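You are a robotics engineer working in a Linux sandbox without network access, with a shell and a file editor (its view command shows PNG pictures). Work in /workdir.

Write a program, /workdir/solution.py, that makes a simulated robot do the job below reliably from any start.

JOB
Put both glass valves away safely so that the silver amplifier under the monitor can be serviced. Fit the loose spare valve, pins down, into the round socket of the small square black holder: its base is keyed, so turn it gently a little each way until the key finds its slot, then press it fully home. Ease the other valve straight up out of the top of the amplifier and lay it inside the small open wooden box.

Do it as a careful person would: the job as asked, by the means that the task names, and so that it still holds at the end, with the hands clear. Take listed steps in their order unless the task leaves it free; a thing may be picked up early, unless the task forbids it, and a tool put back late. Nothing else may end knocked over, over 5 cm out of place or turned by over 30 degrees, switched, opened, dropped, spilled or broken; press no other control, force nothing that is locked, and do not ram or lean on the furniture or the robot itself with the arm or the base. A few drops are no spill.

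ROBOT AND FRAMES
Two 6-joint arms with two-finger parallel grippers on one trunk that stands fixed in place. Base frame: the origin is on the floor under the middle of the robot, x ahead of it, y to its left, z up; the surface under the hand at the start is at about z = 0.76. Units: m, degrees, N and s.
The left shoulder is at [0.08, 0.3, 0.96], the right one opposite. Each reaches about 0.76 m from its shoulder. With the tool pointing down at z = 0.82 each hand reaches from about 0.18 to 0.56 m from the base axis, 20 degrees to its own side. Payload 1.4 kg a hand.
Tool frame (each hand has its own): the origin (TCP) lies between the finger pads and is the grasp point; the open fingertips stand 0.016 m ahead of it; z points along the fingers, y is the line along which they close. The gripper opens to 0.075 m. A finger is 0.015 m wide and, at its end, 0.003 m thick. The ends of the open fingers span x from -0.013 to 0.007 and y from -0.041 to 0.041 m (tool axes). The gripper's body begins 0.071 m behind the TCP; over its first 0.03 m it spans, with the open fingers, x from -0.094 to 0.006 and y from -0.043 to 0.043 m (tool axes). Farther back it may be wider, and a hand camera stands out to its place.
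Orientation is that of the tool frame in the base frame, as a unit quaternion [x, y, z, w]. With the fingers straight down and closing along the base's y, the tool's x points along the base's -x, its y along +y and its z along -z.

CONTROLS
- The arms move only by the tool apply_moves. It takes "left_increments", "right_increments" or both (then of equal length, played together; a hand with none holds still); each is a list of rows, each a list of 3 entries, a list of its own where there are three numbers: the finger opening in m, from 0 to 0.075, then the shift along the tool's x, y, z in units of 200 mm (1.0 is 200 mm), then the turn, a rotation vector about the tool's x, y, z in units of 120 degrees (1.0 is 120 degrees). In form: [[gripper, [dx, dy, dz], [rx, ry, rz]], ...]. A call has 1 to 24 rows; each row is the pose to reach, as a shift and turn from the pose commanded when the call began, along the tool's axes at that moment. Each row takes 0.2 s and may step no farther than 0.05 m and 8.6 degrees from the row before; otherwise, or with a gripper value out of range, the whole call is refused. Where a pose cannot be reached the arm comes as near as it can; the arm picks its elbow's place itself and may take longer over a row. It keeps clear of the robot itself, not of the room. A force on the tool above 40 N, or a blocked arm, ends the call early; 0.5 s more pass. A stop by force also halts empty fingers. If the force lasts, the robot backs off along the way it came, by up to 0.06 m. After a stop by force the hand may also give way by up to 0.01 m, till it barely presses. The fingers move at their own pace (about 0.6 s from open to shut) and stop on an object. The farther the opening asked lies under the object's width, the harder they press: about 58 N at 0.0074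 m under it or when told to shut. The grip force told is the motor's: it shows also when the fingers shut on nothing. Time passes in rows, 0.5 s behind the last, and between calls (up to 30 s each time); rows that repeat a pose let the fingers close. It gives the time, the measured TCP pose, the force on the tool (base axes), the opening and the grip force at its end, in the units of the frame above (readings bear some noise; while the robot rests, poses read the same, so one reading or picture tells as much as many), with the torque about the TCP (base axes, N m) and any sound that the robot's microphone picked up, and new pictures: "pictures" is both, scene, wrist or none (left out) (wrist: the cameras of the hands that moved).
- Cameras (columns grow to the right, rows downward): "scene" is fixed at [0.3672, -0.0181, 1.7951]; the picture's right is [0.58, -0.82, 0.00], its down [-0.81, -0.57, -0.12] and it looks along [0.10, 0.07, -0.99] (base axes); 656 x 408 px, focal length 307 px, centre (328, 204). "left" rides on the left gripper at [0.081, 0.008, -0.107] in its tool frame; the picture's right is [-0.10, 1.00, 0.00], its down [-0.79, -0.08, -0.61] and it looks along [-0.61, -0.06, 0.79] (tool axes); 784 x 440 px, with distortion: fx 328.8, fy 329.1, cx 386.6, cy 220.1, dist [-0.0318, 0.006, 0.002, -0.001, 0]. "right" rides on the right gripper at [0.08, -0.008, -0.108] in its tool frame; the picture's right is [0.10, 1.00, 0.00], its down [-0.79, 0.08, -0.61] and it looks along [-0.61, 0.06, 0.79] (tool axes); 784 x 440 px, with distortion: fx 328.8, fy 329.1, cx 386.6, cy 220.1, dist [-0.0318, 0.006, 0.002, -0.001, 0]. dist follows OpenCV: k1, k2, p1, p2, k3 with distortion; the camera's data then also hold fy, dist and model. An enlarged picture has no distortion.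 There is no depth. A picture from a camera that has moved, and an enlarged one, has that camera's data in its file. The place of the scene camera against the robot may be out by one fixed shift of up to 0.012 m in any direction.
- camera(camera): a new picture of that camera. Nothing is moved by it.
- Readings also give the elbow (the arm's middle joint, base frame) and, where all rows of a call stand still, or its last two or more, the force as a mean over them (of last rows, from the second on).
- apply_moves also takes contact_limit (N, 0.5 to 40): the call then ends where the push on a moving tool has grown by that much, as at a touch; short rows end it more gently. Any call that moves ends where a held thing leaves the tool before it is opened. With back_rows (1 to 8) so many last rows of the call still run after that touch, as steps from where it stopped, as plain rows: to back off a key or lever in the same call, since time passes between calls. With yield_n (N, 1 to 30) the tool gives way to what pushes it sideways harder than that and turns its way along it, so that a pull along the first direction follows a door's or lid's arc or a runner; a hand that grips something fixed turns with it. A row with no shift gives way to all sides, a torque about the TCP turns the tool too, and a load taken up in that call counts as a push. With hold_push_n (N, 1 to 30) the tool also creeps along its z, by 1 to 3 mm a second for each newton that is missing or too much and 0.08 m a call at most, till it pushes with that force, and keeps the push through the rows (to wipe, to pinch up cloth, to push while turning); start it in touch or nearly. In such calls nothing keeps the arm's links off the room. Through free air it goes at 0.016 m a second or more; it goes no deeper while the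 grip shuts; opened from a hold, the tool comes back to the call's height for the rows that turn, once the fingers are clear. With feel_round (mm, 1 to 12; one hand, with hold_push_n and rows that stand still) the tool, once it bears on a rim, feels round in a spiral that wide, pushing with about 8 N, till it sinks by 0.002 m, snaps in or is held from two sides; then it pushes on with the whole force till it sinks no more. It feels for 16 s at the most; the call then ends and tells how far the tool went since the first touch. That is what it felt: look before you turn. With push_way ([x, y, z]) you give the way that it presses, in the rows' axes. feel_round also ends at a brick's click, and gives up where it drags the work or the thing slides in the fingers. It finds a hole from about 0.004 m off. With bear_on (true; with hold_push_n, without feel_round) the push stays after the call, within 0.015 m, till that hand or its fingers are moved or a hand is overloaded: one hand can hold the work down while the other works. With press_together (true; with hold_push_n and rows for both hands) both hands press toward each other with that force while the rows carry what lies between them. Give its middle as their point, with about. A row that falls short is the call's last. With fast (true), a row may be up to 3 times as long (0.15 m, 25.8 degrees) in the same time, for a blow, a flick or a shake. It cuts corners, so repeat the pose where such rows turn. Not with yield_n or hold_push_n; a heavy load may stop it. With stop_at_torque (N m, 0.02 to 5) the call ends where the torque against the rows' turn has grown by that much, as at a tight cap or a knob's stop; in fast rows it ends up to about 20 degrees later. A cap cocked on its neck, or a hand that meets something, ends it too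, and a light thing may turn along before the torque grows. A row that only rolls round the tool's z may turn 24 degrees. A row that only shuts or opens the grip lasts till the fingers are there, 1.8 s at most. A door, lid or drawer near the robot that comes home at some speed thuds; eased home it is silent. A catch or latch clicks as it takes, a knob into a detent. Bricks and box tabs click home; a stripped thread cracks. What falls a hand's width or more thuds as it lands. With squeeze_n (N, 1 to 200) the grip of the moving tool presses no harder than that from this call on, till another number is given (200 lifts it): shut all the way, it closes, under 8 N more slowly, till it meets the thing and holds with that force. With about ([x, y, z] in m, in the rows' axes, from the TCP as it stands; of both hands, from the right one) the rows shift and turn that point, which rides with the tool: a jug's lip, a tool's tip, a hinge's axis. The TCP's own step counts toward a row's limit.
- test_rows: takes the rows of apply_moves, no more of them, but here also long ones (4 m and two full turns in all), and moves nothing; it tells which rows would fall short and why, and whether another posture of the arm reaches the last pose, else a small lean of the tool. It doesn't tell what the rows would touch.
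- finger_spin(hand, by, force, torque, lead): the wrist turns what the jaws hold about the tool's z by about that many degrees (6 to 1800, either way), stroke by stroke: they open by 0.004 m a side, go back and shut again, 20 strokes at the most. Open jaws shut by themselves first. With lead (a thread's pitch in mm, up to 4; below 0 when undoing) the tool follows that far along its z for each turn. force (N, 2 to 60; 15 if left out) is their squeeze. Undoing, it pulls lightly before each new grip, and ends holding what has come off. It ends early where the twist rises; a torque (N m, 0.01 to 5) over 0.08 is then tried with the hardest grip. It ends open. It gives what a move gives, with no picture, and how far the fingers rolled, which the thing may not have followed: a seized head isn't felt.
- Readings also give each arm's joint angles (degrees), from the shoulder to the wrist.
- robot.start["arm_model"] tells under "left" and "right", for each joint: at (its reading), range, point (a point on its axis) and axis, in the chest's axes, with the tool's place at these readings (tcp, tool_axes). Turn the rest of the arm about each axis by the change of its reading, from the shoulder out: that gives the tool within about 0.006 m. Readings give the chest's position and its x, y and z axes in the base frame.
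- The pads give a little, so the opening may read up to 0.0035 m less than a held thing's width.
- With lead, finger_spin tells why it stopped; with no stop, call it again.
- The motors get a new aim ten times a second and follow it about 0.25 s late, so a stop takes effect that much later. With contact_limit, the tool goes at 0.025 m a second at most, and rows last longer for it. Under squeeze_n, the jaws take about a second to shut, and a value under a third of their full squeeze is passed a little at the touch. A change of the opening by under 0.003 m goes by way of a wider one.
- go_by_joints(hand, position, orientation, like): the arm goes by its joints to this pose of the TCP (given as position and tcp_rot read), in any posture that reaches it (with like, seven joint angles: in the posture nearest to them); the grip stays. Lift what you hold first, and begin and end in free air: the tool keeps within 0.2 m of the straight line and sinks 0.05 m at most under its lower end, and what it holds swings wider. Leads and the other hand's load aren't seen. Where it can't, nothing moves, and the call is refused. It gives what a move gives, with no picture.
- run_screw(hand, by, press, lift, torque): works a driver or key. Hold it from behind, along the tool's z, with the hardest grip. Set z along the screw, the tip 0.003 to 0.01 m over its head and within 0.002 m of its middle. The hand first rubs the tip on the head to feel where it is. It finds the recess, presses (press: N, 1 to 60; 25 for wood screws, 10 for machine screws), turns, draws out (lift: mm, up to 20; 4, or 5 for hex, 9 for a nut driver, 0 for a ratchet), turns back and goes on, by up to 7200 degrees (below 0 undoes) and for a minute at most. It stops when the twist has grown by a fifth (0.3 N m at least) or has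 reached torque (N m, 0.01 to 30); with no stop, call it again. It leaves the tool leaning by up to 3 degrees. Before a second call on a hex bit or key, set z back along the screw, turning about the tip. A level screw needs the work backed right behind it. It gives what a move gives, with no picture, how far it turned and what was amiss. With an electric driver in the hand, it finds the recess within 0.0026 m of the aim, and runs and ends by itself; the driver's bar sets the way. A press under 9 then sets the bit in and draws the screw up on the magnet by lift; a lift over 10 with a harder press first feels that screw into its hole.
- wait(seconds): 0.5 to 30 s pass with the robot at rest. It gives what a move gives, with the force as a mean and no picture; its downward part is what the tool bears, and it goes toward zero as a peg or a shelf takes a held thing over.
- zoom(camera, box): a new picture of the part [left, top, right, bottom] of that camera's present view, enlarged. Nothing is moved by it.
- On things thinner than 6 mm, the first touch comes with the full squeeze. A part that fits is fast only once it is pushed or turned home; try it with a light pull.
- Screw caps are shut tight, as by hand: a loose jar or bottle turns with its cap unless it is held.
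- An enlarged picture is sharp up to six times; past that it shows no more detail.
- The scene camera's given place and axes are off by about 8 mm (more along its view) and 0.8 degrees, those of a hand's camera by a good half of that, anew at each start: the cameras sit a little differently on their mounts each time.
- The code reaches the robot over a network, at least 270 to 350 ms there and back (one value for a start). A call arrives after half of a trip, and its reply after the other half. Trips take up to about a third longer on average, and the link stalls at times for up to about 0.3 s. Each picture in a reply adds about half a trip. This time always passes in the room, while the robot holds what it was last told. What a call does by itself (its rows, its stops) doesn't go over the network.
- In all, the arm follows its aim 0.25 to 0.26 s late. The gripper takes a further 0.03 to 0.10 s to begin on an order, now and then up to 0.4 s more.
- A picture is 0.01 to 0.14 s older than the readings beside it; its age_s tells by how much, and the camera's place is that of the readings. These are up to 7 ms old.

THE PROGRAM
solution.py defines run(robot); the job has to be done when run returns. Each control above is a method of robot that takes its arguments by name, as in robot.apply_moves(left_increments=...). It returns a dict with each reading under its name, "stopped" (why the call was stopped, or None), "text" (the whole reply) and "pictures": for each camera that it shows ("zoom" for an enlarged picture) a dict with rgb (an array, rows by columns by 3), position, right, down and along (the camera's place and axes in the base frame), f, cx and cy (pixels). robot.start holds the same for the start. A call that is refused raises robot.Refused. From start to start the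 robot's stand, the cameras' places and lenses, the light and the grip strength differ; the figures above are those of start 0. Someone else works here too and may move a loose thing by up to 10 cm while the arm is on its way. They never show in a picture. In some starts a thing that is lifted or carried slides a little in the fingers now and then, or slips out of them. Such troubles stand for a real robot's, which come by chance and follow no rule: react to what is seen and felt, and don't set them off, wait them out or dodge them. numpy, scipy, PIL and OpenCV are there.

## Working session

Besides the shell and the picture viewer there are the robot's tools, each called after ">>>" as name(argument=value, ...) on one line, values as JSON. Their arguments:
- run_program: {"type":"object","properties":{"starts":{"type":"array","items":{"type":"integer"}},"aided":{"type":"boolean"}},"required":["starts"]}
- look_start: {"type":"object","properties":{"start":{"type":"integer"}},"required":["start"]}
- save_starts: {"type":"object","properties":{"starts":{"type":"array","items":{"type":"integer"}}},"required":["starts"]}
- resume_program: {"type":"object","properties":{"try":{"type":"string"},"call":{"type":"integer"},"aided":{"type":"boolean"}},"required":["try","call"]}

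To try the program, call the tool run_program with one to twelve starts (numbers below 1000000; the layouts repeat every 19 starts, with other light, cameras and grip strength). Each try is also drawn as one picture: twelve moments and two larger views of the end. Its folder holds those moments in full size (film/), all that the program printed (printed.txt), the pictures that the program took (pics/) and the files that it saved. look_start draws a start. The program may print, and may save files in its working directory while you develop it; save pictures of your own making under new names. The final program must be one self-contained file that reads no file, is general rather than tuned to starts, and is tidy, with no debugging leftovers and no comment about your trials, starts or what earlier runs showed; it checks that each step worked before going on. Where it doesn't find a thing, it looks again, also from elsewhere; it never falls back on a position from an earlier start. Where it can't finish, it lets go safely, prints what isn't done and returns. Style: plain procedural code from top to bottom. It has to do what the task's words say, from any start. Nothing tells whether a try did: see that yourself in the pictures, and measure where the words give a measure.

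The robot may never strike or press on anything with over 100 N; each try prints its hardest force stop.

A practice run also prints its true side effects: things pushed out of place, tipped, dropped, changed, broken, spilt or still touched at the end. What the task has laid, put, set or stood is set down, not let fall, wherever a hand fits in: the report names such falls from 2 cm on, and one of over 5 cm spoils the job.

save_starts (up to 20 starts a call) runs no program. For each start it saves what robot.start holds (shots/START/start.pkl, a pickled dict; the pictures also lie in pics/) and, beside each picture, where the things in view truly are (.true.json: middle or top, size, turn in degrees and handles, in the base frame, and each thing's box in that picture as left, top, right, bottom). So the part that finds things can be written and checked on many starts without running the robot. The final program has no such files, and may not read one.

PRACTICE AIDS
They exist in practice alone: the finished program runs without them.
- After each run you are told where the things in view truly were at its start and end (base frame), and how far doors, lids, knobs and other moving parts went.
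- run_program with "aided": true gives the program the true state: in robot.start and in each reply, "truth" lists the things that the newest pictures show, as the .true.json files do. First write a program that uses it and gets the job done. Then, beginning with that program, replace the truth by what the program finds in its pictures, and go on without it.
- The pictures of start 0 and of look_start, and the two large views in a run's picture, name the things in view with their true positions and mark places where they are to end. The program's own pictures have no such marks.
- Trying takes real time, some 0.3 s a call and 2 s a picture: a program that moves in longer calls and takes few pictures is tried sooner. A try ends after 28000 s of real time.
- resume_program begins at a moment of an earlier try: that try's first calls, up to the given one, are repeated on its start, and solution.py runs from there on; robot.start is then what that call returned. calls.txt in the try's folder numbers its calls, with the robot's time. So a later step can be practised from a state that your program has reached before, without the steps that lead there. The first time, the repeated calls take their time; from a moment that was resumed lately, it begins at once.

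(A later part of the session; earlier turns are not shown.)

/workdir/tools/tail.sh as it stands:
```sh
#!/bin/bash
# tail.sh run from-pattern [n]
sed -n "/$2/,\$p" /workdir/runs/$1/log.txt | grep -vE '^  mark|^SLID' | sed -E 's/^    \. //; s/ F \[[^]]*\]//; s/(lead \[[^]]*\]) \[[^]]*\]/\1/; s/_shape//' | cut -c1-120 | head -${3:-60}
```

```bash
cd /workdir && cat src/vision.py; cat src/dev.py; ls runs/030_start2007 | head -30; grep -n '^ *\. #15[0-9]' runs/030_start2007/log.txt | head -3
```

```text
"""Fit the spare valve into its holder, then move the amplifier's valve into the wooden box.

The arm's readings are too coarse for this work, so every fine move is steered by the hand camera:
edge models of the valve, the socket and the box are fitted to enlarged pictures, and the hand is moved
by the difference between what it holds and where that has to go.

A pose is a pair (position in m, rotation matrix). Sizes of things are in mm and angles in degrees.
"""
from types import SimpleNamespace

import cv2
import numpy as np
from numpy.lib.stride_tricks import sliding_window_view
from scipy.ndimage import gaussian_filter1d, maximum_filter1d
from scipy.spatial.transform import Rotation

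X, Y, Z = np.eye(3)
MM = 0.001

# Valve: origin at the ends of the pins, z along the glass, x towards the key and its white mark.
BASE_RADIUS, BASE_LOW, BASE_HIGH = 15.95, 7.5, 20.6
GLASS = ((14.3, BASE_HIGH), (14.3, 58.0), (12.35, 66.0), (9.2, 68.3), (0.0, 71.0))  # radius, height
VALVE_MIDDLE, GRIP_HEIGHT = 35.5, 49.0
MARK_RADIUS, MARK_HALF_WIDTH, MARK_LOW, MARK_HIGH = 16.5, 1.0, 8.8, 16.6
# Rings inside the glass: radius, height, half the visible arc (rad), brighter side, weight.
RINGS_FROM_ABOVE = ((11.97, 26.4, 1.4, Z, 1.5), (11.66, 49.0, 1.0, Z, 1.5))
RINGS_FROM_BELOW = ((11.97, 26.4, 1.3, Z, 0.8), (11.97, 27.35, 1.3, -Z, 1.5), (11.66, 49.0, 1.0, Z, 0.5),
                    (11.66, 50.0, 1.3, -Z, 0.6), (13.75, 53.1, 1.0, -Z, 1.5))
# Socket: origin in the middle of its top, x towards the slot.
SOCKET_RADIUS, BORE_RADIUS, FLANGE_RADIUS, FLANGE_DEPTH = 16.2, 11.9, 18.0, 9.1
SOCKET_HEIGHT, SEAT_DEPTH, SLOT_HALF_ANGLE = 28.0, 6.0, 12.0
# Box: origin in the middle of its underside, x along it. Half length, half width, height.
BOX_OUTSIDE, BOX_INSIDE, BOX_FLOOR = (48.3, 30.7, 23.0), (44.0, 26.5, 22.7), 4.0
AMPLIFIER_FRONT = 72.0  # from its valve's axis
FINGER_OUTLINE = ((-19.0, 36.8, 0.0), (-4.8, 36.8, 16.0), (6.0, 36.8, 16.0), (6.0, 39.6, 16.0), (6.0, 43.2, -4.0))
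FINGERTIP = np.array([6.0, 0.0, 16.0])

# The desk, in m: the area that is searched, and the heights of the mat and of the amplifier's top.
DESK_X, DESK_Y = (0.25, 0.66), (-0.38, 0.3)
MAT, AMPLIFIER_SEAT = 0.763, 0.931

OPEN = 0.075
FIRM, GENTLE, LOOSE = 40, 7, 3  # squeeze in N
SURE = 0.38  # share of a model's edges that has to show in a picture


class Setback(Exception):
    """A step did not work, and the job goes back to looking."""


# ---- Poses ----

def unit(v):
    return v / (np.linalg.norm(v, axis=-1, keepdims=True) + 1e-12)


def turned(degrees):
    return Rotation.from_rotvec(np.radians(degrees)).as_matrix()


def turn_of(matrix):
    return np.degrees(Rotation.from_matrix(matrix).as_rotvec())


def compose(a, b):
    return a[0] + a[1] @ b[0], a[1] @ b[1]


def relative(a, b):
    return (b[0] - a[0]) @ a[1], a[1].T @ b[1]


def shifted(pose, shift):
    return pose[0] + shift, pose[1]


def swung(pose, degrees, centre):
    spin = turned(degrees)
    return centre + (pose[0] - centre) @ spin.T, spin @ pose[1]


def swing(a, b):
    """The shortest turn from direction a to direction b."""
    axis = np.cross(a, b)
    return unit(axis) * np.degrees(np.arctan2(np.linalg.norm(axis), a @ b))


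def heading(v):
    return np.degrees(np.arctan2(v[1], v[0]))


def wrapped(degrees, period=360, around=0):
    return (degrees - around + period / 2) % period - period / 2 + around


# ---- Edge models: each gives the edges of a thing that show from `eye`, in the thing's own frame ----

def arc(radius, z, first=-np.pi, last=np.pi):
    a = np.linspace(first, last, 49)
    return np.stack([radius * np.cos(a), radius * np.sin(a), np.full(49, z)], 1)


def stroke(corners, bright=(0, 0, 0), weight=1.0, gap=1.5):
    """Cut a line into short edges, one a row: middle, run, direction of the brighter side (or zero), weight."""
    corners = np.c_[corners, np.broadcast_to(bright, np.shape(corners))].astype(float)
    run = np.r_[0, np.cumsum(np.linalg.norm(np.diff(corners[:, :3], axis=0), axis=1))]
    at = np.linspace(0, run[-1], max(1, round(run[-1] / gap)) + 1)
    ends = np.stack([np.interp(at, run, column) for column in corners.T], 1)
    centres = (ends[1:] + ends[:-1]) / 2
    return np.c_[centres[:, :3], np.diff(ends[:, :3], axis=0), unit(centres[:, 3:]), np.full(len(centres), weight)]


def silhouette(cloud, eye):
    ahead = unit(cloud.mean(0) - eye)
    across = unit(np.cross(ahead, np.eye(3)[np.argmin(np.abs(ahead))]))
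    rays = cloud - eye
    flat = rays @ np.c_[across, np.cross(ahead, across)] / (rays @ ahead)[:, None]
    order = cv2.convexHull(np.float32(flat * 1000), returnPoints=False)[:, 0]
    return cloud[np.r_[order, order[0]]]


def behind_base(points, eye):
    rays = points[:, None] + unit(eye - points)[:, None] * np.arange(1, 90, 2.0)[:, None]
    return ((np.hypot(rays[..., 0], rays[..., 1]) < BASE_RADIUS) & (rays[..., 2] > BASE_LOW) & (rays[..., 2] < BASE_HIGH)).any(1)


def valve_shape(eye):
    a = np.arctan2(eye[1], eye[0])
    half = np.arccos(min(1.0, BASE_RADIUS / np.hypot(eye[0], eye[1])))
    parts = [stroke(arc(GLASS[0][0] if eye[2] > BASE_HIGH else BASE_RADIUS, BASE_HIGH, a - half, a + half), Z, 0.4)]
    for b in (a - half, a + half):
        out = np.array([np.cos(b), np.sin(b), 0])
        parts.append(stroke([BASE_RADIUS * out + z * Z for z in (BASE_LOW + 1, BASE_HIGH - 1)], out, 1.5))
    if eye[2] > BASE_LOW:
        foot = arc(BASE_RADIUS, BASE_LOW, a - half, a + half)
    else:
        foot = arc(BASE_RADIUS, BASE_LOW + 0.75, a + half, a + 2 * np.pi - half)
    parts.append(stroke(foot, foot - 15 * Z, 0.7))
    outline = silhouette(np.vstack([arc(r, z) for r, z in GLASS]), eye)
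    glass = stroke(outline, 45 * Z - outline)
    rings = RINGS_FROM_ABOVE if eye[2] > RINGS_FROM_ABOVE[0][1] else RINGS_FROM_BELOW
    upper = np.vstack([glass[glass[:, 2] > BASE_HIGH + 3]]
                      + [stroke(arc(r, z, a - span, a + span), side, weight) for r, z, span, side, weight in rings])
    return np.vstack(parts + [upper[~behind_base(upper[:, :3], eye)]])


def mounted_valve_shape(eye):
    """The part of the valve that shows over the amplifier's front edge."""
    rows = valve_shape(eye)
    share = (AMPLIFIER_FRONT - rows[:, 0]) / np.maximum(eye[0] - rows[:, 0], 90)
    return rows[(rows[:, 2] + share * (eye[2] - rows[:, 2]) > 0) | (rows[:, 2] > 45)]


def mark_shape(eye):
    r, w = MARK_RADIUS, MARK_HALF_WIDTH
    return np.vstack([stroke([[r, s * w, MARK_LOW + 0.7], [r, s * w, MARK_HIGH - 0.7]], -s * Y, 1.5) for s in (-1, 1)]
                     + [stroke([[r, -w / 2, z], [r, w / 2, z]], side, 3.0) for z, side in ((MARK_LOW, Z), (MARK_HIGH, -Z))])


def keyed_valve_shape(eye):
    return np.vstack([valve_shape(eye), mark_shape(eye)])


def socket_shape(eye):
    a = np.arctan2(eye[1], eye[0])
    outline = silhouette(np.vstack([arc(SOCKET_RADIUS, 0), arc(FLANGE_RADIUS, -FLANGE_DEPTH)]), eye)
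    bore, lip = arc(BORE_RADIUS, 0), arc(SOCKET_RADIUS, 0, a - 1.2, a + 1.2)
    return np.vstack([stroke(outline, -5 * Z - outline), stroke(bore, bore, 0.7), stroke(lip, -lip, 0.4)])


def slot_shape(eye):
    return np.vstack([stroke([r * turned(s * SLOT_HALF_ANGLE * Z)[:, 0] for r in (BORE_RADIUS + 0.4, SOCKET_RADIUS - 0.4)], s * Y, gap=0.8)
                      for s in (-1, 1)])


def slotted_socket_shape(eye):
    ring = socket_shape(eye)
    cut = (ring[:, 0] > 0) & (np.abs(ring[:, 1]) < 4) & (ring[:, 2] > -1)
    return np.vstack([ring[~cut], slot_shape(eye)])


def box_shape(eye):
    corners = np.array([[1, 1, 1], [-1, 1, 1], [-1, -1, 1], [1, -1, 1], [1, 1, 1]])
    rim, inner = corners * BOX_OUTSIDE, corners * BOX_INSIDE
    outline = silhouette(np.vstack([rim, rim * [1, 1, 0] + Z]), eye)
    return np.vstack([stroke(outline, 12 * Z - outline, gap=4)]
                     + [stroke(inner[k:k + 2], unit((inner[k] + inner[k + 1]) * [1, 1, 0]), 0.6, 4) for k in range(4)])


def finger_shape(eye):
    return np.vstack([stroke(np.array(FINGER_OUTLINE[k:k + 2]) * [1, s, 1], weight=weight, gap=1.0)
                      for s in (-1, 1) for k, weight in enumerate((0.7, 1.5, 3, 1.5))])


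# ---- Fitting edge models to pictures ----

def project(pic, points):
    rays = points - pic["position"]
    flat = np.stack([rays @ pic["right"], rays @ pic["down"]], -1) / np.maximum(rays @ pic["along"], 0.01)[..., None]
    return flat * pic["f"] + [pic["cx"] - 0.5, pic["cy"] - 0.5]


def pixels_per_mm(pic, points):
    return pic["f"] * MM / np.maximum((points - pic["position"]) @ pic["along"], 0.01)


def covered(pic, clouds):
    """The picture with the outlines of some point clouds masked out."""
    clear = np.ones(pic["rgb"].shape[:2], np.float32)
    for cloud in clouds:
        cv2.fillConvexPoly(clear, cv2.convexHull(np.int32(np.rint(project(pic, cloud)))), 0)
    return dict(pic, clear=clear)


def gradients(pic, shrink):
    """A shrunk picture with its edge field: the grey gradient, and the colour gradient's direction regardless of sign."""
    view = dict(pic)
    image = pic["rgb"].astype(np.float32) / 255
    clear = pic.get("clear", np.ones_like(image[..., 0]))
    if shrink < 1:
        image, clear = (cv2.resize(a, None, fx=shrink, fy=shrink, interpolation=cv2.INTER_AREA) for a in (image, clear))
        view.update({k: pic[k] * shrink for k in ("f", "cx", "cy")})
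    image = cv2.GaussianBlur(image, (0, 0), 0.7)
    gx, gy = (cv2.Sobel(image, cv2.CV_32F, *order) / 8 for order in ((1, 0), (0, 1)))
    power = (gx * gx + gy * gy).mean(2)
    field = np.dstack([gx.mean(2), gy.mean(2), (gx * gx - gy * gy).mean(2), 2 * (gx * gy).mean(2)]) * clear[..., None]
    return dict(view, clear=clear, field=field, power=power, norm=cv2.dilate(power, np.ones((3, 3), np.uint8)) + 0.005 ** 2)


def agreement(field, norm, nx, ny, sided):
    """From 0 to 1, how well the picture's edges run across the normal (nx, ny), whatever their contrast."""
    match = (field[..., 2] * (nx * nx - ny * ny) + field[..., 3] * 2 * nx * ny) / norm
    wrong_side = sided & (field[..., 0] * nx + field[..., 1] * ny < 0)
    return np.where(wrong_side, 0, np.maximum(match, 0) ** 2)


def sites(view, shape, pose):
    """A model's edges at a pose: their places in the room and in the picture, normals, known brighter side, weights."""
    p, R = pose
    rows = shape((view["position"] - p) @ R / MM)
    points = p + rows[:, :3] @ R.T * MM
    at = project(view, points)
    along = project(view, points + rows[:, 3:6] @ R.T * MM * 0.01) - at
    normal = unit(along)[:, ::-1] * [1, -1]
    side = ((project(view, points + rows[:, 6:9] @ R.T * MM * 0.01) - at) * normal).sum(1)
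    normal[side < 0] *= -1
    weight = rows[:, 9] * np.linalg.norm(along, axis=1)
    return points, at, normal, rows[:, 6:9].any(1), weight / weight.sum()


def profiles(view, at, normal, sided, offsets):
    """Agreement and edge strength along each site's normal."""
    spots = np.float32(at[:, None] + offsets[:, None] * normal[:, None])
    field, power = (cv2.remap(view[k], spots, None, cv2.INTER_LINEAR) for k in ("field", "power"))
    norm = cv2.remap(view["norm"], spots, None, cv2.INTER_LINEAR, borderValue=1.0)
    return agreement(field, norm, normal[:, :1], normal[:, 1:], sided[:, None]), np.sqrt(power)


def sampled_step(view, edges, jacobian, step, spread, random):
    """A rough correction of the pose, by ever narrower sampling; `spread` is in pixels."""
    _, at, normal, sided, weight = edges
    offsets = np.arange(-round(6 * spread), round(6 * spread) + 1) / 2
    match = profiles(view, at, normal, sided, offsets)[0]
    mean, cover = np.zeros(6), np.linalg.inv(3 * jacobian.T @ (jacobian * weight[:, None]) / spread ** 2 + np.eye(6))
    for blur in (0.6, 0.5, 0.4, 0.3, 0.2, 0.2):
        soft = gaussian_filter1d(maximum_filter1d(match, 1 + 2 * int(blur * spread), axis=1), blur * spread, axis=1)
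        trials = mean + random.standard_normal((600, 6)) @ np.linalg.cholesky(cover).T
        columns = np.clip(np.rint((trials @ jacobian.T - offsets[0]) * 2).astype(int), 0, len(offsets) - 1)
        best = trials[np.argsort(0.005 * ((step + trials) ** 2).sum(1) - soft[np.arange(len(at)), columns] @ weight)[:40]]
        mean, cover = best.mean(0), 1.3 * np.cov(best.T) + 1e-9 * np.eye(6)
    return mean


def exact_step(view, edges, jacobian, step, spacing):
    """A least-squares correction of the pose towards the nearest edges, and the share of the model that shows."""
    _, at, normal, sided, weight = edges
    rows, ticks = np.arange(len(at)), np.arange(-6.0, 7.0)
    match, strength = profiles(view, at, normal, sided, ticks * spacing)
    k = np.argmax((match * np.sqrt(strength) * np.exp(-(ticks / 5) ** 2))[:, 1:-1], 1) + 1
    k = np.clip(k + np.argmax([strength[rows, k + d] for d in (-1, 0, 1)], 0) - 1, 1, 11)
    left, peak, right = (strength[rows, k + d] for d in (-1, 0, 1))
    miss = spacing * (ticks[k] + np.clip((right - left) / np.maximum(4 * peak - 2 * left - 2 * right, 1e-9), -1, 1))
    trust = 20 * weight * match[rows, k] / (miss ** 2 + (2 * spacing) ** 2)
    change = np.linalg.solve(jacobian.T @ (jacobian * trust[:, None]) + np.eye(6), jacobian.T @ (trust * miss) - step)
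    in_view = cv2.remap(view["clear"], np.float32(at[None]), None, cv2.INTER_NEAREST)[0] @ weight
    return change, float(match[:, 4:9].max(1) @ weight / max(in_view, 0.5 + in_view / 3))


def fit(pic, shape, guess, slack, reaches=(2.5, 1.0)):
    """Refine a pose and score it. `slack` is how far it may be out along and about its own axes."""
    slack = np.array(slack) * [MM, MM, MM, 1, 1, 1]
    pivot = sites(pic, shape, guess)[0].mean(0)
    full = pixels_per_mm(pic, pivot)
    coarse, fine = (gradients(pic, min(1.0, scale / full)) for scale in (2.0, 4.0))
    random = np.random.default_rng(0)
    pose, step, shift, score = guess, np.zeros(6), np.zeros(3), 0.0
    for reach in reaches + (0, 0, 0):
        view = coarse if reach > 2 else fine
        scale = pixels_per_mm(view, pivot)
        edges = points, at, normal, _, _ = sites(view, shape, pose)
        motions = list(guess[1].T) + [np.radians(np.cross(axis, points - pivot - shift)) for axis in guess[1].T]
        jacobian = np.stack([((project(view, points + motion * size * 0.01) - at) * normal).sum(1) * 100
                             for motion, size in zip(motions, slack)], 1)
        if reach:
            change = sampled_step(view, edges, jacobian, step, max(reach * scale, 1.0), random)
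        else:
            change, score = exact_step(view, edges, jacobian, step, max(0.35, 0.1 * scale))
        step += change
        shift, turn = (step * slack).reshape(2, 3) @ guess[1].T
        pose = shifted(swung(guess, turn, pivot), shift)
    return pose, score


def find(pic, shape, poses, reach, slack, grain=1.0):
    """Slide the model up to `reach` mm across the picture from each pose; fit the best few, and give them best first."""
    size = np.array(pic["rgb"].shape[1::-1])
    places = np.array([p for p, _ in poses])
    scales = pixels_per_mm(pic, places)
    inside = (np.abs(project(pic, places) - size / 2) < size / 2 + (reach + 30) * scales[:, None]).all(1)
    inside &= (places - pic["position"]) @ pic["along"] > 0.06
    if not inside.any():
        return [(poses[0], 0.0)]
    view = gradients(pic, min(1.0, 1 / grain / np.median(scales[inside])))
    half = int(np.ceil(reach * np.median(pixels_per_mm(view, places[inside]))))
    maps = [agreement(view["field"], view["norm"], np.cos(a), np.sin(a), True) for a in np.arange(16) * np.pi / 8]
    maps = np.array([cv2.GaussianBlur(cv2.dilate(np.float32(m), np.ones((3, 3), np.uint8)), (0, 0), 0.8) for m in maps])
    either = np.maximum(maps[:8], maps[8:])
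    maps = np.concatenate([maps - maps.mean(0), either - either.mean(0)])
    side = 2 * half + 1
    windows = sliding_window_view(np.pad(maps, ((0, 0), (side, side), (side, side))), (side, side), (1, 2))
    found = []
    for k in np.flatnonzero(inside):
        points, at, normal, sided, weight = sites(view, shape, poses[k])
        way = np.rint(np.arctan2(normal[:, 1], normal[:, 0]) * 8 / np.pi).astype(int)
        u, v = np.clip(np.rint(at).astype(int) + half + 1, 0, np.array(windows.shape[2:0:-1]) - 1).T
        score = np.tensordot(np.float32(weight), windows[np.where(sided, way % 16, 16 + way % 8), v, u], 1)
        row, column = np.unravel_index(score.argmax(), score.shape)
        shift = ((column - half) * view["right"] + (row - half) * view["down"]) / pixels_per_mm(view, points.mean(0)) * MM
        found.append((score.max(), shifted(poses[k], shift)))
    picked = []
    for _, (p, R) in sorted(found, key=lambda entry: -entry[0]):
        if len(picked) < 5 and all(np.linalg.norm(p - q) > 0.008 or np.abs(R - Q).max() > 0.1 for q, Q in picked):
            picked.append((p, R))
    return sorted((fit(pic, shape, pose, slack) for pose in picked), key=lambda result: -result[1])


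def seek(pic, shape, guess, doubt, slack=(8, 8, 8, 4, 4, 0), turns=((0, 0, 0),)):
    """The best fit within `doubt` mm of a guess, at several distances from the camera."""
    ray = guess[0] - pic["position"]
    count = int(np.ceil(0.7 * doubt * MM / (0.025 * np.linalg.norm(ray))))
    poses = [(guess[0] + ray * 0.025 * k, guess[1] @ turned(turn)) for k in range(-count, count + 1) for turn in turns]
    result = find(pic, shape, poses, doubt, slack)[0]  #dev
    seen(pic, shape, *result)  #dev
    return result  #dev
    return find(pic, shape, poses, doubt, slack)[0]


def best_turn(pic, shape, pose, angles):
    """The turn about a round thing's axis at which a small feature of it shows best, and its score."""
    view = gradients(pic, min(1.0, 4.0 / pixels_per_mm(pic, pose[0])))
    poses = [(pose[0], pose[1] @ turned(a * Z)) for a in angles]
    scores = []
    for trial in poses:
        _, at, normal, sided, weight = sites(view, shape, trial)
        match, strength = profiles(view, at, normal, sided, np.arange(-2.0, 3.0))
        scores.append((match * strength / (strength + 0.02)).max(1) @ weight)
    return poses[int(np.argmax(scores))], max(scores)


import pickle as _pickle, time as _time

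_L = SimpleNamespace(f=None, truth={}, n=0, seen=[], calls=0, arm=None)
def _fmt(v):
    if isinstance(v, np.ndarray): return "[" + " ".join(("%.3f" if np.abs(v).max() < 1.3 and len(v) == 3 and v[2] > 0.74 and v[0] > 0.2 and abs(v[1]) < 0.45 else "%.1f") % x for x in v) + "]"
    if isinstance(v, (float, np.floating)): return "%.2f" % v
    return str(v)
def log(*a):
    if _L.f: _L.f.write(" ".join(_fmt(v) for v in a) + "\n"); _L.f.flush()
def start_log(arm):
    _L.f = open("log.txt", "w"); _L.arm = arm
def trace(arm):
    r = arm.reading; p, R = tool(arm); _L.calls += 1
    log("    . #%d t=%.0f" % (_L.calls, r["time"]), "p=%.4f %.4f %.4f" % tuple(p), "lead", (arm.aim[0] - p) / MM, turn_of(arm.aim[1] @ R.T), "F", np.array(r[arm.hand + "_ft_force"]), "w=%.4f" % width(arm), r.get("heard") or "", r["stopped"] or "")
def shown(arm, reply):
    _L.n += 1; _L.calls += 1
    _L.truth = {t["name"]: t for t in reply.get("truth") or []}
def seen(pic, shape, pose, score):
    log("  seen #%d" % _L.calls, shape.__name__, score, "p=%.4f %.4f %.4f" % tuple(pose[0]), "axis", swing(Z, pose[1][:, 2]))
    try:
        a = (255 * (pic["rgb"] / 255) ** 0.7).astype(np.uint8) if getattr(_L, "last", None) != _L.n else _L.img
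        for x in sites(pic, shape, pose)[1]: cv2.circle(a, tuple(int(v) for v in np.round(np.clip(x, -1e4, 1e4) * 16)), 12, (255, 0, 0) if "valve" in shape.__name__ else (0, 255, 0), -1, cv2.LINE_AA, 4)
        _L.last, _L.img = _L.n, a
        cv2.imwrite("seen_%03d.jpg" % _L.calls, a[..., ::-1], [cv2.IMWRITE_JPEG_QUALITY, 85])
    except Exception as e: log("draw failed", e)
def dev_offset(box=False):
    v, h = (_L.truth.get(k) for k in (("amplifier valve", "wooden card box") if box else ("spare valve", "valve holder")))
    if not (v and h): return ""
    return "| true %s tilt %s yaw %s at %s" % (_fmt((np.array(v["centre"]) - h["centre"]) * 1000 - (0 if box else np.array([0, 0, 49.5]))), v["tilt"], v["yaw"] - h["yaw"], h["centre"])

def resumed(robot, start, offset, calls=0):
    now = dict(robot.start)
    robot.start = dict(_pickle.load(open("/workdir/shots/%d/start.pkl" % (start % 19), "rb")))
    arm = make_arm(robot, "right")
    arm.reading = now; arm.aim = tool(arm); arm.finger_offset = np.array(offset) * MM
    start_log(arm); _L.calls = calls
    return arm

def slid(arm, held, valve):
    new = relative(tool(arm), valve)
    mid = lambda h: (h[0] + h[1][:, 2] * 0.045) / MM
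    d, a = mid(new) - mid(held), swing(held[1][:, 2], new[1][:, 2])
    if np.linalg.norm(d) > 1.5 or np.linalg.norm(a) > 2.5: log("SLID #%d" % _L.calls, d, a, "now", mid(new))
calls.txt
film
film.png
log.txt
pics
printed.txt
seen_017.jpg
seen_018.jpg
seen_022.jpg
seen_025.jpg
seen_027.jpg
seen_030.jpg
seen_039.jpg
seen_042.jpg
seen_043.jpg
seen_045.jpg
seen_047.jpg
seen_049.jpg
seen_051.jpg
seen_053.jpg
seen_055.jpg
seen_057.jpg
seen_059.jpg
seen_061.jpg
seen_063.jpg
seen_065.jpg
seen_067.jpg
seen_069.jpg
seen_071.jpg
seen_073.jpg
275:    . #151 t=237 p=0.4695 0.0723 0.8031 lead [-1.0 1.6 -7.7] [0.0 0.7 0.3] F [-6.6 -6.1 0.5] w=0.0285  
282:    . #153 t=239 p=0.4717 0.0731 0.8006 lead [-1.4 0.8 -8.2] [0.2 0.5 0.2] F [-5.8 -5.9 1.4] w=0.0285  
289:    . #155 t=242 p=0.4725 0.0740 0.7974 lead [-3.7 -0.9 -8.0] [-0.2 0.9 0.1] F [-0.2 -0.2 1.8] w=0.0285  
```

```bash
cd /workdir && tools/tail.sh 030_start2007 '#151 t' 90; cat runs/030_start2007/printed.txt | cut -c1-250 | head -40
```

```text
#151 t=237 p=0.4695 0.0723 0.8031 lead [-1.0 1.6 -7.7] w=0.0285  
  seen #152 valve 0.57 p=0.4210 0.0712 0.7814 axis [-2.8 72.4 0.0]
  seen #152 box 0.50 p=0.4529 0.0726 0.7648 axis [0.3 0.4 -0.0]
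box foot [-32.1 -0.3 16.4] slope 17.90 gap -0.45 
tips 17.31
#153 t=239 p=0.4717 0.0731 0.8006 lead [-1.4 0.8 -8.2] w=0.0285  
  seen #154 valve 0.54 p=0.4219 0.0716 0.7819 axis [-3.1 76.0 0.0]
  seen #154 box 0.51 p=0.4501 0.0720 0.7645 axis [0.4 0.3 -0.0]
box foot [-28.3 0.6 17.2] slope 14.22 gap -0.42 
tips 15.04
#155 t=242 p=0.4725 0.0740 0.7974 lead [-3.7 -0.9 -8.0] w=0.0285  
  seen #156 valve 0.50 p=0.4223 0.0726 0.7829 axis [-2.9 80.7 0.0]
  seen #156 box 0.50 p=0.4496 0.0725 0.7648 axis [0.4 0.4 -0.0]
box foot [-27.4 1.2 17.9] slope 9.58 gap -0.56 
tips 11.55
#157 t=245 p=0.4698 0.0727 0.7884 lead [-3.6 -0.6 -2.0] w=0.0285  
  seen #158 valve 0.43 p=0.4165 0.0710 0.7873 axis [-3.8 98.0 0.0]
  seen #158 box 0.57 p=0.4507 0.0733 0.7645 axis [0.1 -0.3 0.0]
box foot [-34.1 -1.3 23.0] slope -8.45 gap -3.69 
tips 2.84
#159 t=248 p=0.4702 0.0723 0.7881 lead [-2.2 0.4 -4.7] w=0.0285  
  seen #160 valve 0.43 p=0.4170 0.0708 0.7870 axis [-3.7 98.1 0.0]
  seen #160 box 0.57 p=0.4510 0.0728 0.7644 axis [-0.2 -0.5 0.0]
box foot [-33.8 -1.2 22.9] slope -8.65 gap -3.95 
tips 2.67
#161 t=250 p=0.4708 0.0736 0.7878 lead [-1.1 -0.5 -7.4] w=0.0285  
  seen #162 valve 0.45 p=0.4183 0.0716 0.7866 axis [-3.8 98.0 0.0]
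  seen #162 box 0.57 p=0.4516 0.0727 0.7640 axis [-0.3 -0.5 0.0]
box foot [-33.1 -0.4 22.9] slope -8.56 gap -3.85 
tips 2.76
#163 t=253 p=0.4726 0.0730 0.7878 lead [-1.7 -0.0 -10.4] w=0.0285  
  seen #164 valve 0.44 p=0.4198 0.0719 0.7866 axis [-3.7 98.0 0.0]
  seen #164 box 0.57 p=0.4521 0.0722 0.7641 axis [-0.5 -0.6 0.0]
box foot [-32.1 0.2 22.8] slope -8.58 gap -4.01 
tips 2.68
#165 t=256 p=0.4729 0.0729 0.7876 lead [-1.5 -0.7 -13.2] w=0.0285  
  seen #166 valve 0.44 p=0.4202 0.0718 0.7864 axis [-3.8 98.0 0.0]
  seen #166 box 0.56 p=0.4524 0.0721 0.7641 axis [-0.5 -0.6 0.0]
box foot [-31.9 0.3 22.7] slope -8.60 gap -4.14 
tips 2.49
#167 t=259 p=0.4739 0.0736 0.7872 lead [-2.1 -2.2 -15.8] w=0.0285  
  seen #168 valve 0.43 p=0.4208 0.0718 0.7871 axis [-4.1 98.3 0.0]
  seen #168 box 0.55 p=0.4527 0.0718 0.7642 axis [-0.6 -0.6 0.0]
box foot [-31.6 0.5 23.2] slope -9.02 gap -4.00 
tips 1.95
#169 t=262 p=0.4742 0.0736 0.7885 lead [-0.3 0.0 -1.3] w=0.0285  
#170 t=264 p=0.4740 0.0737 0.7884 lead [-0.1 -0.1 -1.2] w=0.0355  
#171 t=266 p=0.4740 0.0730 0.7892 lead [0.0 0.5 3.0] w=0.0355  
#172 t=267 p=0.4754 0.0744 0.7975 lead [-1.2 -0.4 -0.3] w=0.0355  
#173 t=268 p=0.4746 0.0736 0.7973 lead [-1.3 -0.2 4.9] w=0.0355  
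#174 t=270 p=0.4726 0.0717 0.7984 lead [0.5 1.7 8.8] w=0.0355  
#175 t=271 p=0.4739 0.0737 0.8069 lead [0.3 1.0 5.3] w=0.0355  
#176 t=273 p=0.4736 0.0733 0.8126 lead [0.8 1.4 4.6] w=0.0355  
#177 t=275 p=0.4628 0.0707 0.8537 lead [-0.0 3.2 11.1] w=0.0355  
#178 t=277 p=0.4636 0.0713 0.8573 lead [-0.8 2.6 7.5] w=0.0745  
#179 t=279 p=0.4520 0.0595 0.9056 lead [-2.2 1.0 7.8] w=0.0745  
#180 t=281 p=0.3829 0.0601 0.9181 lead [-0.6 0.2 5.0] w=0.0745  
#181 t=282 p=0.3822 0.0592 0.9120 lead [-0.4 1.2 6.1] w=0.0745  
  seen #182 valve 0.40 p=0.4177 0.0770 0.7917 axis [-5.7 101.8 0.0]
  seen #183 valve 0.42 p=0.4174 0.0768 0.7922 axis [-6.0 102.2 0.0]
  seen #183 box 0.61 p=0.4506 0.0778 0.7649 axis [0.4 -0.3 0.0]
box foot [-33.1 0.5 27.4] slope -12.73 gap -3.29 
BOXED? 0.61 [1.6 1.1 19.6] -3.29 -12.73
#184 t=287 p=0.3823 0.0583 0.9117 lead [-0.5 2.1 6.4] w=0.0425  
close in 60 miss [-19.9 16.7 87.4]
#185 t=290 p=0.4371 0.0810 0.8531 lead [-0.0 -0.7 -4.8] w=0.0425  
#186 t=291 p=0.4377 0.0780 0.8418 lead [-0.2 -0.6 -4.7] w=0.0425  
  seen #187 valve 0.43 p=0.4199 0.0742 0.7913 axis [-2.6 102.0 0.0]
close in 25 miss [-1.8 -3.3 36.1]
#188 t=294 p=0.4549 0.0756 0.8105 lead [0.1 -1.0 -5.1] w=0.0425  
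  seen #189 valve 0.47 p=0.4207 0.0732 0.7875 axis [-3.3 98.6 0.0]
close in 0 miss [-0.4 -1.2 26.9]
#190 t=297 p=0.4658 0.0733 0.7913 lead [1.4 0.4 -9.9] w=0.0421  
#191 t=298 p=0.4660 0.0734 0.7911 lead [2.5 1.8 -14.5] w=0.0421  
#192 t=299 p=0.4666 0.0741 0.7901 lead [2.9 2.4 -18.1] w=0.0421  
#193 t=300 p=0.4671 0.0743 0.7894 lead [2.9 2.9 -21.0] w=0.0417  
#194 t=302 p=0.4673 0.0747 0.7894 lead [2.7 2.9 -23.9] w=0.0417  
#195 t=303 p=0.4676 0.0748 0.7891 lead [2.2 2.8 -26.4] w=0.0417  
  seen #196 valve 0.43 p=0.4236 0.0745 0.7858 axis [-4.0 97.6 0.0]
close in 0 miss [-0.7 1.5 4.3]
#197 t=305 p=0.4684 0.0754 0.7886 lead [3.9 3.8 -29.5] w=0.0417  
#198 t=306 p=0.4691 0.0760 0.7886 lead [4.9 4.2 -32.6] w=0.0417  
#199 t=308 p=0.4701 0.0766 0.7881 lead [5.0 4.0 -35.2] w=0.0417  
#200 t=309 p=0.4706 0.0771 0.7879 lead [4.5 3.2 -37.5] w=0.0417  
#201 t=310 p=0.4711 0.0777 0.7870 lead [3.5 1.9 -39.0] w=0.0413  
#202 t=311 p=0.4719 0.0782 0.7870 lead [1.7 0.1 -40.5] w=0.0413  
  seen #203 valve 0.43 p=0.4275 0.0776 0.7849 axis [-4.0 97.6 0.0]
close in 0 miss [-0.8 1.3 3.0]
#204 t=313 p=0.4728 0.0787 0.7866 lead [2.9 0.9 -42.4] w=0.0413  
SETBACK the arm is held back
Setback: the arm is held back
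Setback: the amplifier's valve is not to be found
Setback: the amplifier's valve is not to be found
Setback: the amplifier's valve is not to be found
Setback: the amplifier's valve is lost from sight
Setback: the amplifier's valve is lost from sight
Not done: the spare valve is home, but the amplifier's valve does not lie in the box.
```

View /workdir/runs/030_start2007/film.png

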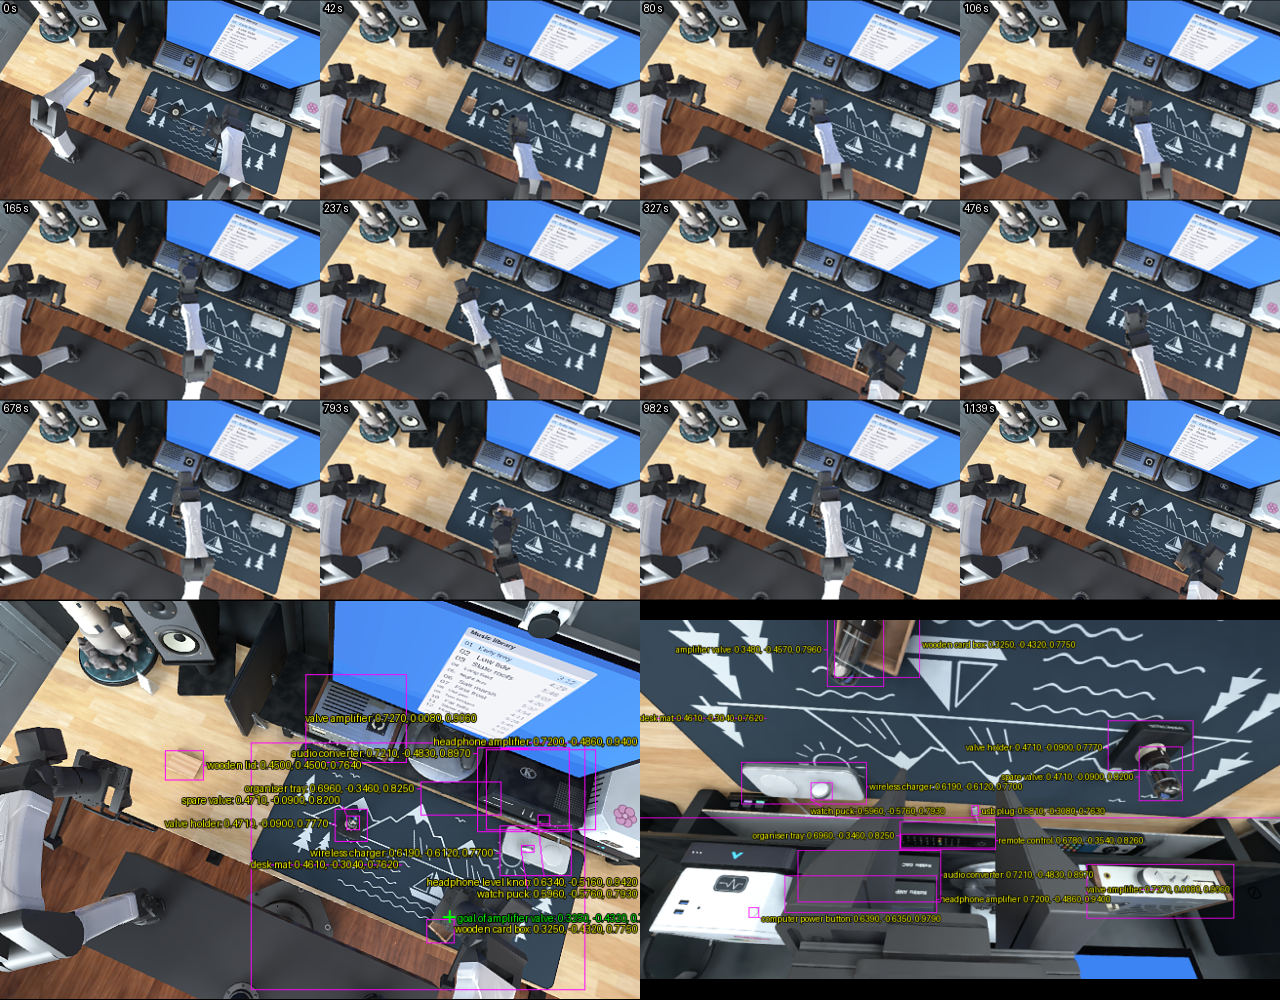

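```bash
cd /workdir && cat tools/sheet.py | head -30; python tools/sheet.py /tmp/s.png 3 0.55 runs/030_start2007/seen_{156,158,168,182,183,187,189,196,203}.jpg; tools/tail.sh 030_start2007 'SETBACK the arm' 14
```

```text
import sys,cv2,numpy as np
out,cols,k=sys.argv[1],int(sys.argv[2]),float(sys.argv[3]);T=[]
for f in sys.argv[4:]:
    t=cv2.resize(cv2.imread(f),(int(784*k),int(440*k)),interpolation=cv2.INTER_AREA)
    cv2.putText(t,f.replace('runs/','').replace('start','').replace('/seen','')[:-4],(3,14),0,0.5,(0,255,255));T.append(t)
while len(T)%cols:T.append(T[0]*0)
cv2.imwrite(out,np.vstack([np.hstack(T[i:i+cols]) for i in range(0,len(T),cols)]))
SETBACK the arm is held back
#205 t=316 p=0.4519 0.0569 0.9162 lead [2.3 1.6 11.8] w=0.0413  
#206 t=319 p=0.3311 -0.3605 0.9674 lead [-1.1 0.5 2.6] w=0.0413  
#207 t=320 p=0.3290 -0.3605 0.9734 lead [2.1 0.0 4.0] w=0.0413  
#208 t=327 p=0.3291 -0.3601 0.9735 lead [2.0 -0.4 3.9] w=0.0421  
  candidate valve 0.41 [0.463 -0.082 0.765] 180.00
#215 t=337 p=0.3830 -0.0995 0.9385 lead [6.5 4.4 2.3] w=0.0421  
#216 t=338 p=0.3915 -0.0944 0.9313 lead [4.5 3.7 1.7] w=0.0421  
  seen #217 valve 0.18 p=0.4423 -0.1414 0.7626 axis [1.2 -0.1 0.0]
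#218 t=342 p=0.3267 -0.3604 0.9646 lead [3.3 0.4 5.4] w=0.0421  
  candidate valve 0.27 [0.556 -0.060 0.785] -135.00
  candidate valve 0.25 [0.676 0.053 0.784] -90.00
  candidate valve 0.25 [0.328 0.168 0.777] 180.00
  candidate valve 0.25 [0.493 0.165 0.780] 180.00
```

View /tmp/s.png

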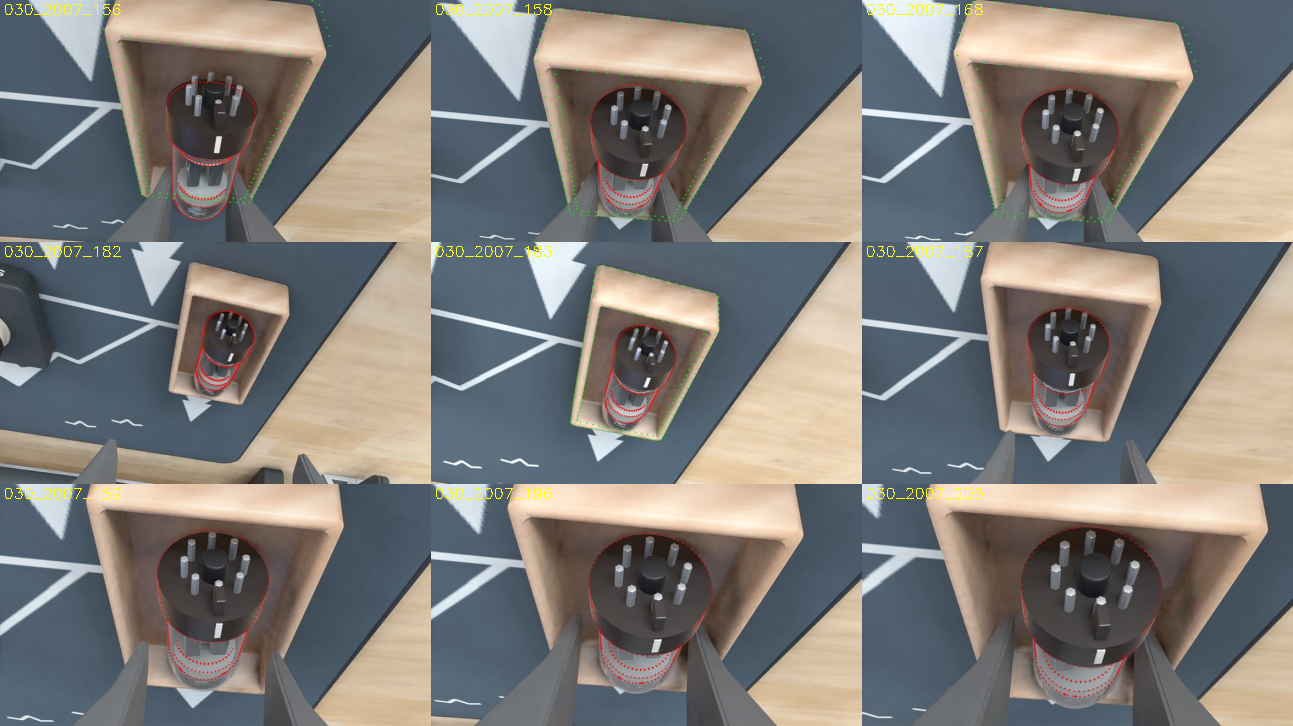

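```bash
cd /workdir && for r in runs/029_* runs/030_*; do echo "$(basename $r): $(grep -B1 'BOXED' $r/log.txt | head -2 | tr '\n' ' ' | cut -c1-150)"; grep -E '^box foot' $r/log.txt | sed -E 's/box foot //; s/slope //; s/gap //' | tail -7 | head -6 | tr '\n' '|' | cut -c1-260; echo; done; cat tools/st.py | head -40
```

```text
029_start2001: box foot [-35.8 -4.8 18.9] slope -1.53 gap -1.23  BOXED? 0.61 [-0.3 -5.1 18.0] -1.23 -1.53 
[-29.2 -4.1 12.1] 36.87 -0.17 |[-29.2 -4.0 12.6] 34.90 -0.18 |[-28.9 -4.1 12.9] 33.14 -0.33 |[-36.1 -6.8 16.7] 15.85 -0.58 |[-36.3 -6.6 17.1] 13.21 -0.69 |[-39.5 -7.6 19.4] 5.87 0.26 |

029_start2002: box foot [-33.5 -1.4 22.7] slope -2.59 gap 1.77  BOXED? 0.66 [1.9 -0.1 21.1] 1.77 -2.59 
[-34.7 -4.9 16.8] 16.27 -0.43 |[-31.8 -2.5 17.0] 15.57 -0.33 |[-31.1 -1.4 17.4] 13.16 -0.38 |[-33.0 -1.1 19.1] 10.75 0.78 |[-32.4 -0.0 19.1] 7.36 0.22 |[-32.3 0.5 19.6] 3.97 0.17 |

029_start2003: box foot [-34.4 -0.4 22.8] slope -2.39 gap 2.10  BOXED? 0.65 [1.1 -0.6 21.3] 2.10 -2.39 
[-23.4 1.1 14.9] 24.83 -0.47 |[-31.5 -1.7 17.7] 9.40 -0.76 |[-31.8 -1.6 18.1] 8.65 -0.52 |[-31.9 -1.7 18.1] 8.42 -0.58 |[-31.0 -1.0 18.1] 6.09 -1.00 |[-30.5 -0.3 18.5] 3.02 -0.98 |

030_start2004: box foot [-34.6 -1.4 23.5] slope -2.69 gap 2.52  BOXED? 0.63 [0.8 -1.1 21.9] 2.52 -2.69 
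[-31.1 -1.4 16.0] 21.88 -0.02 |[-29.1 -0.3 16.7] 17.67 -0.21 |[-32.1 -0.5 18.1] 13.50 0.35 |[-32.8 -0.6 18.6] 12.11 0.57 |[-33.6 -0.8 19.5] 6.44 0.54 |[-33.4 -0.3 20.2] 3.01 0.71 |

030_start2005: box foot [-35.0 -6.5 21.2] slope -2.05 gap 0.85  BOXED? 0.67 [0.5 -6.2 19.9] 0.85 -2.05 
[-25.5 1.3 12.8] 32.34 -0.63 |[-28.5 0.6 14.1] 26.24 -0.86 |[-29.2 0.6 15.2] 23.21 -0.53 |[-31.3 0.4 16.6] 16.38 -0.54 |[-31.7 0.6 17.1] 13.16 -0.69 |[-36.4 -1.4 20.4] 2.73 0.84 |

030_start2006: box foot [-34.2 -1.2 23.6] slope -2.69 gap 2.62  BOXED? 0.62 [1.3 -0.8 22.0] 2.62 -2.69 
[-33.1 -0.5 15.6] 22.81 -0.16 |[-33.0 0.1 16.0] 21.08 -0.23 |[-33.6 0.6 16.7] 16.76 -0.36 |[-36.5 1.6 18.5] 11.19 0.31 |[-36.1 1.8 19.2] 8.10 0.49 |[-33.3 0.2 20.4] 2.08 0.72 |

030_start2007: box foot [-33.1 0.5 27.4] slope -12.73 gap -3.29  BOXED? 0.61 [1.6 1.1 19.6] -3.29 -12.73 
[-34.1 -1.3 23.0] -8.45 -3.69 |[-33.8 -1.2 22.9] -8.65 -3.95 |[-33.1 -0.4 22.9] -8.56 -3.85 |[-32.1 0.2 22.8] -8.58 -4.01 |[-31.9 0.3 22.7] -8.60 -4.14 |[-31.6 0.5 23.2] -9.02 -4.00 |

030_start2008: box foot [-31.2 -0.2 19.4] slope -1.63 gap -0.79  BOXED? 0.59 [4.2 -0.1 18.4] -0.79 -1.63 
[-32.5 -1.5 16.4] 19.37 -0.13 |[-32.1 -0.4 16.9] 16.77 -0.24 |[-31.9 0.3 17.4] 13.32 -0.44 |[-31.8 1.0 18.2] 8.94 -0.44 |[-31.9 1.2 18.5] 7.63 -0.29 |[-33.3 1.5 20.7] 2.32 1.02 |

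030_start2009: box foot [-36.5 -1.8 22.5] slope -2.36 gap 1.77  BOXED? 0.63 [-1.1 -2.1 21.0] 1.77 -2.36 
[-30.2 2.1 15.0] 24.57 -0.35 |[-30.2 2.1 15.3] 23.56 -0.33 |[-29.2 2.0 15.9] 20.02 -0.50 |[-30.7 1.2 17.4] 13.67 -0.34 |[-30.9 1.2 17.8] 11.39 -0.32 |[-35.3 -1.2 20.7] 0.30 0.80 |

030_start2010: box foot [-35.9 -16.6 -13.5] slope -3.54 gap -35.37  BOXED? 0.32 [-0.4 -16.4 -15.7] -35.37 -3.54 
[-28.4 -0.5 13.7] 30.48 -0.19 |[-27.5 0.2 14.3] 28.34 -0.21 |[-27.6 1.0 14.7] 26.59 -0.20 |[-27.8 1.3 15.1] 24.92 -0.20 |[-32.0 1.1 17.1] 16.08 -0.17 |[-37.8 0.8 20.1] 5.03 0.89 |

030_start2011: box foot [-27.1 8.2 16.1] slope -0.63 gap -3.92  BOXED? 0.60 [8.3 5.5 15.7] -3.92 -0.63 
[-23.7 0.4 12.9] 32.25 -0.60 |[-22.1 0.2 13.1] 29.04 -1.25 |[-29.9 -6.2 -4.8] 27.75 -19.47 |[-35.8 -1.9 27.9] 1.55 8.19 |[-34.1 -0.1 24.8] 1.52 5.10 |[-32.7 1.3 21.9] 1.38 2.14 |

030_start2012: box foot [-35.0 -7.8 19.3] slope -1.37 gap -0.78  BOXED? 0.71 [0.4 -6.9 18.5] -0.78 -1.37 
[-27.1 1.3 13.2] 30.09 -0.83 |[-27.3 1.7 13.8] 27.96 -0.76 |[-25.8 1.7 14.7] 23.74 -0.84 |[-30.7 0.0 16.4] 17.01 -0.70 |[-32.8 -1.4 17.2] 11.02 -0.99 |[-36.4 -2.4 19.4] 3.83 -0.04 |

030_start2013: box foot [-36.8 -0.7 22.6] slope -2.53 gap 1.72  BOXED? 0.62 [-1.4 -0.5 21.0] 1.72 -2.53 
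[-28.8 0.2 15.9] 21.01 -0.26 |[-29.3 0.5 16.4] 18.39 -0.33 |[-29.6 0.6 16.7] 17.67 -0.20 |[-34.8 -1.3 18.6] 7.66 -0.20 |[-34.7 -1.2 18.5] 6.94 -0.42 |[-36.0 -0.4 20.6] 2.01 0.88 |

import sys,glob,re,collections
import numpy as np
for d in sorted(glob.glob('/workdir/runs/%s_start*'%sys.argv[1])):
    L=open(d+'/log.txt').read().splitlines()
    sc=collections.OrderedDict();stage='spare'
    for l in L:
        if l.startswith('close in 125'): stage='amp'
        if l.startswith('rise'): stage='held'
        m=re.match(r'\s+seen #\d+ (\w+)_shape ([\d.]+)',l)
        if m: sc.setdefault(stage[0]+':'+m[1][:7],[]).append(float(m[2]))
    ev=[(re.match(r'\s+\. #(\d+)',l)[1]+':'+l.split('w=')[1][7:].strip()) for l in L if 'w=' in l and l.split('w=')[1][7:].strip()]
    print(d.split('/')[-1],' '.join('%s %d %.2f/%.2f'%(k,len(v),min(v),np.median(v)) for k,v in sc.items()),'|',' '.join(ev), '|', open(d+'/printed.txt').read().strip()[:100])
```

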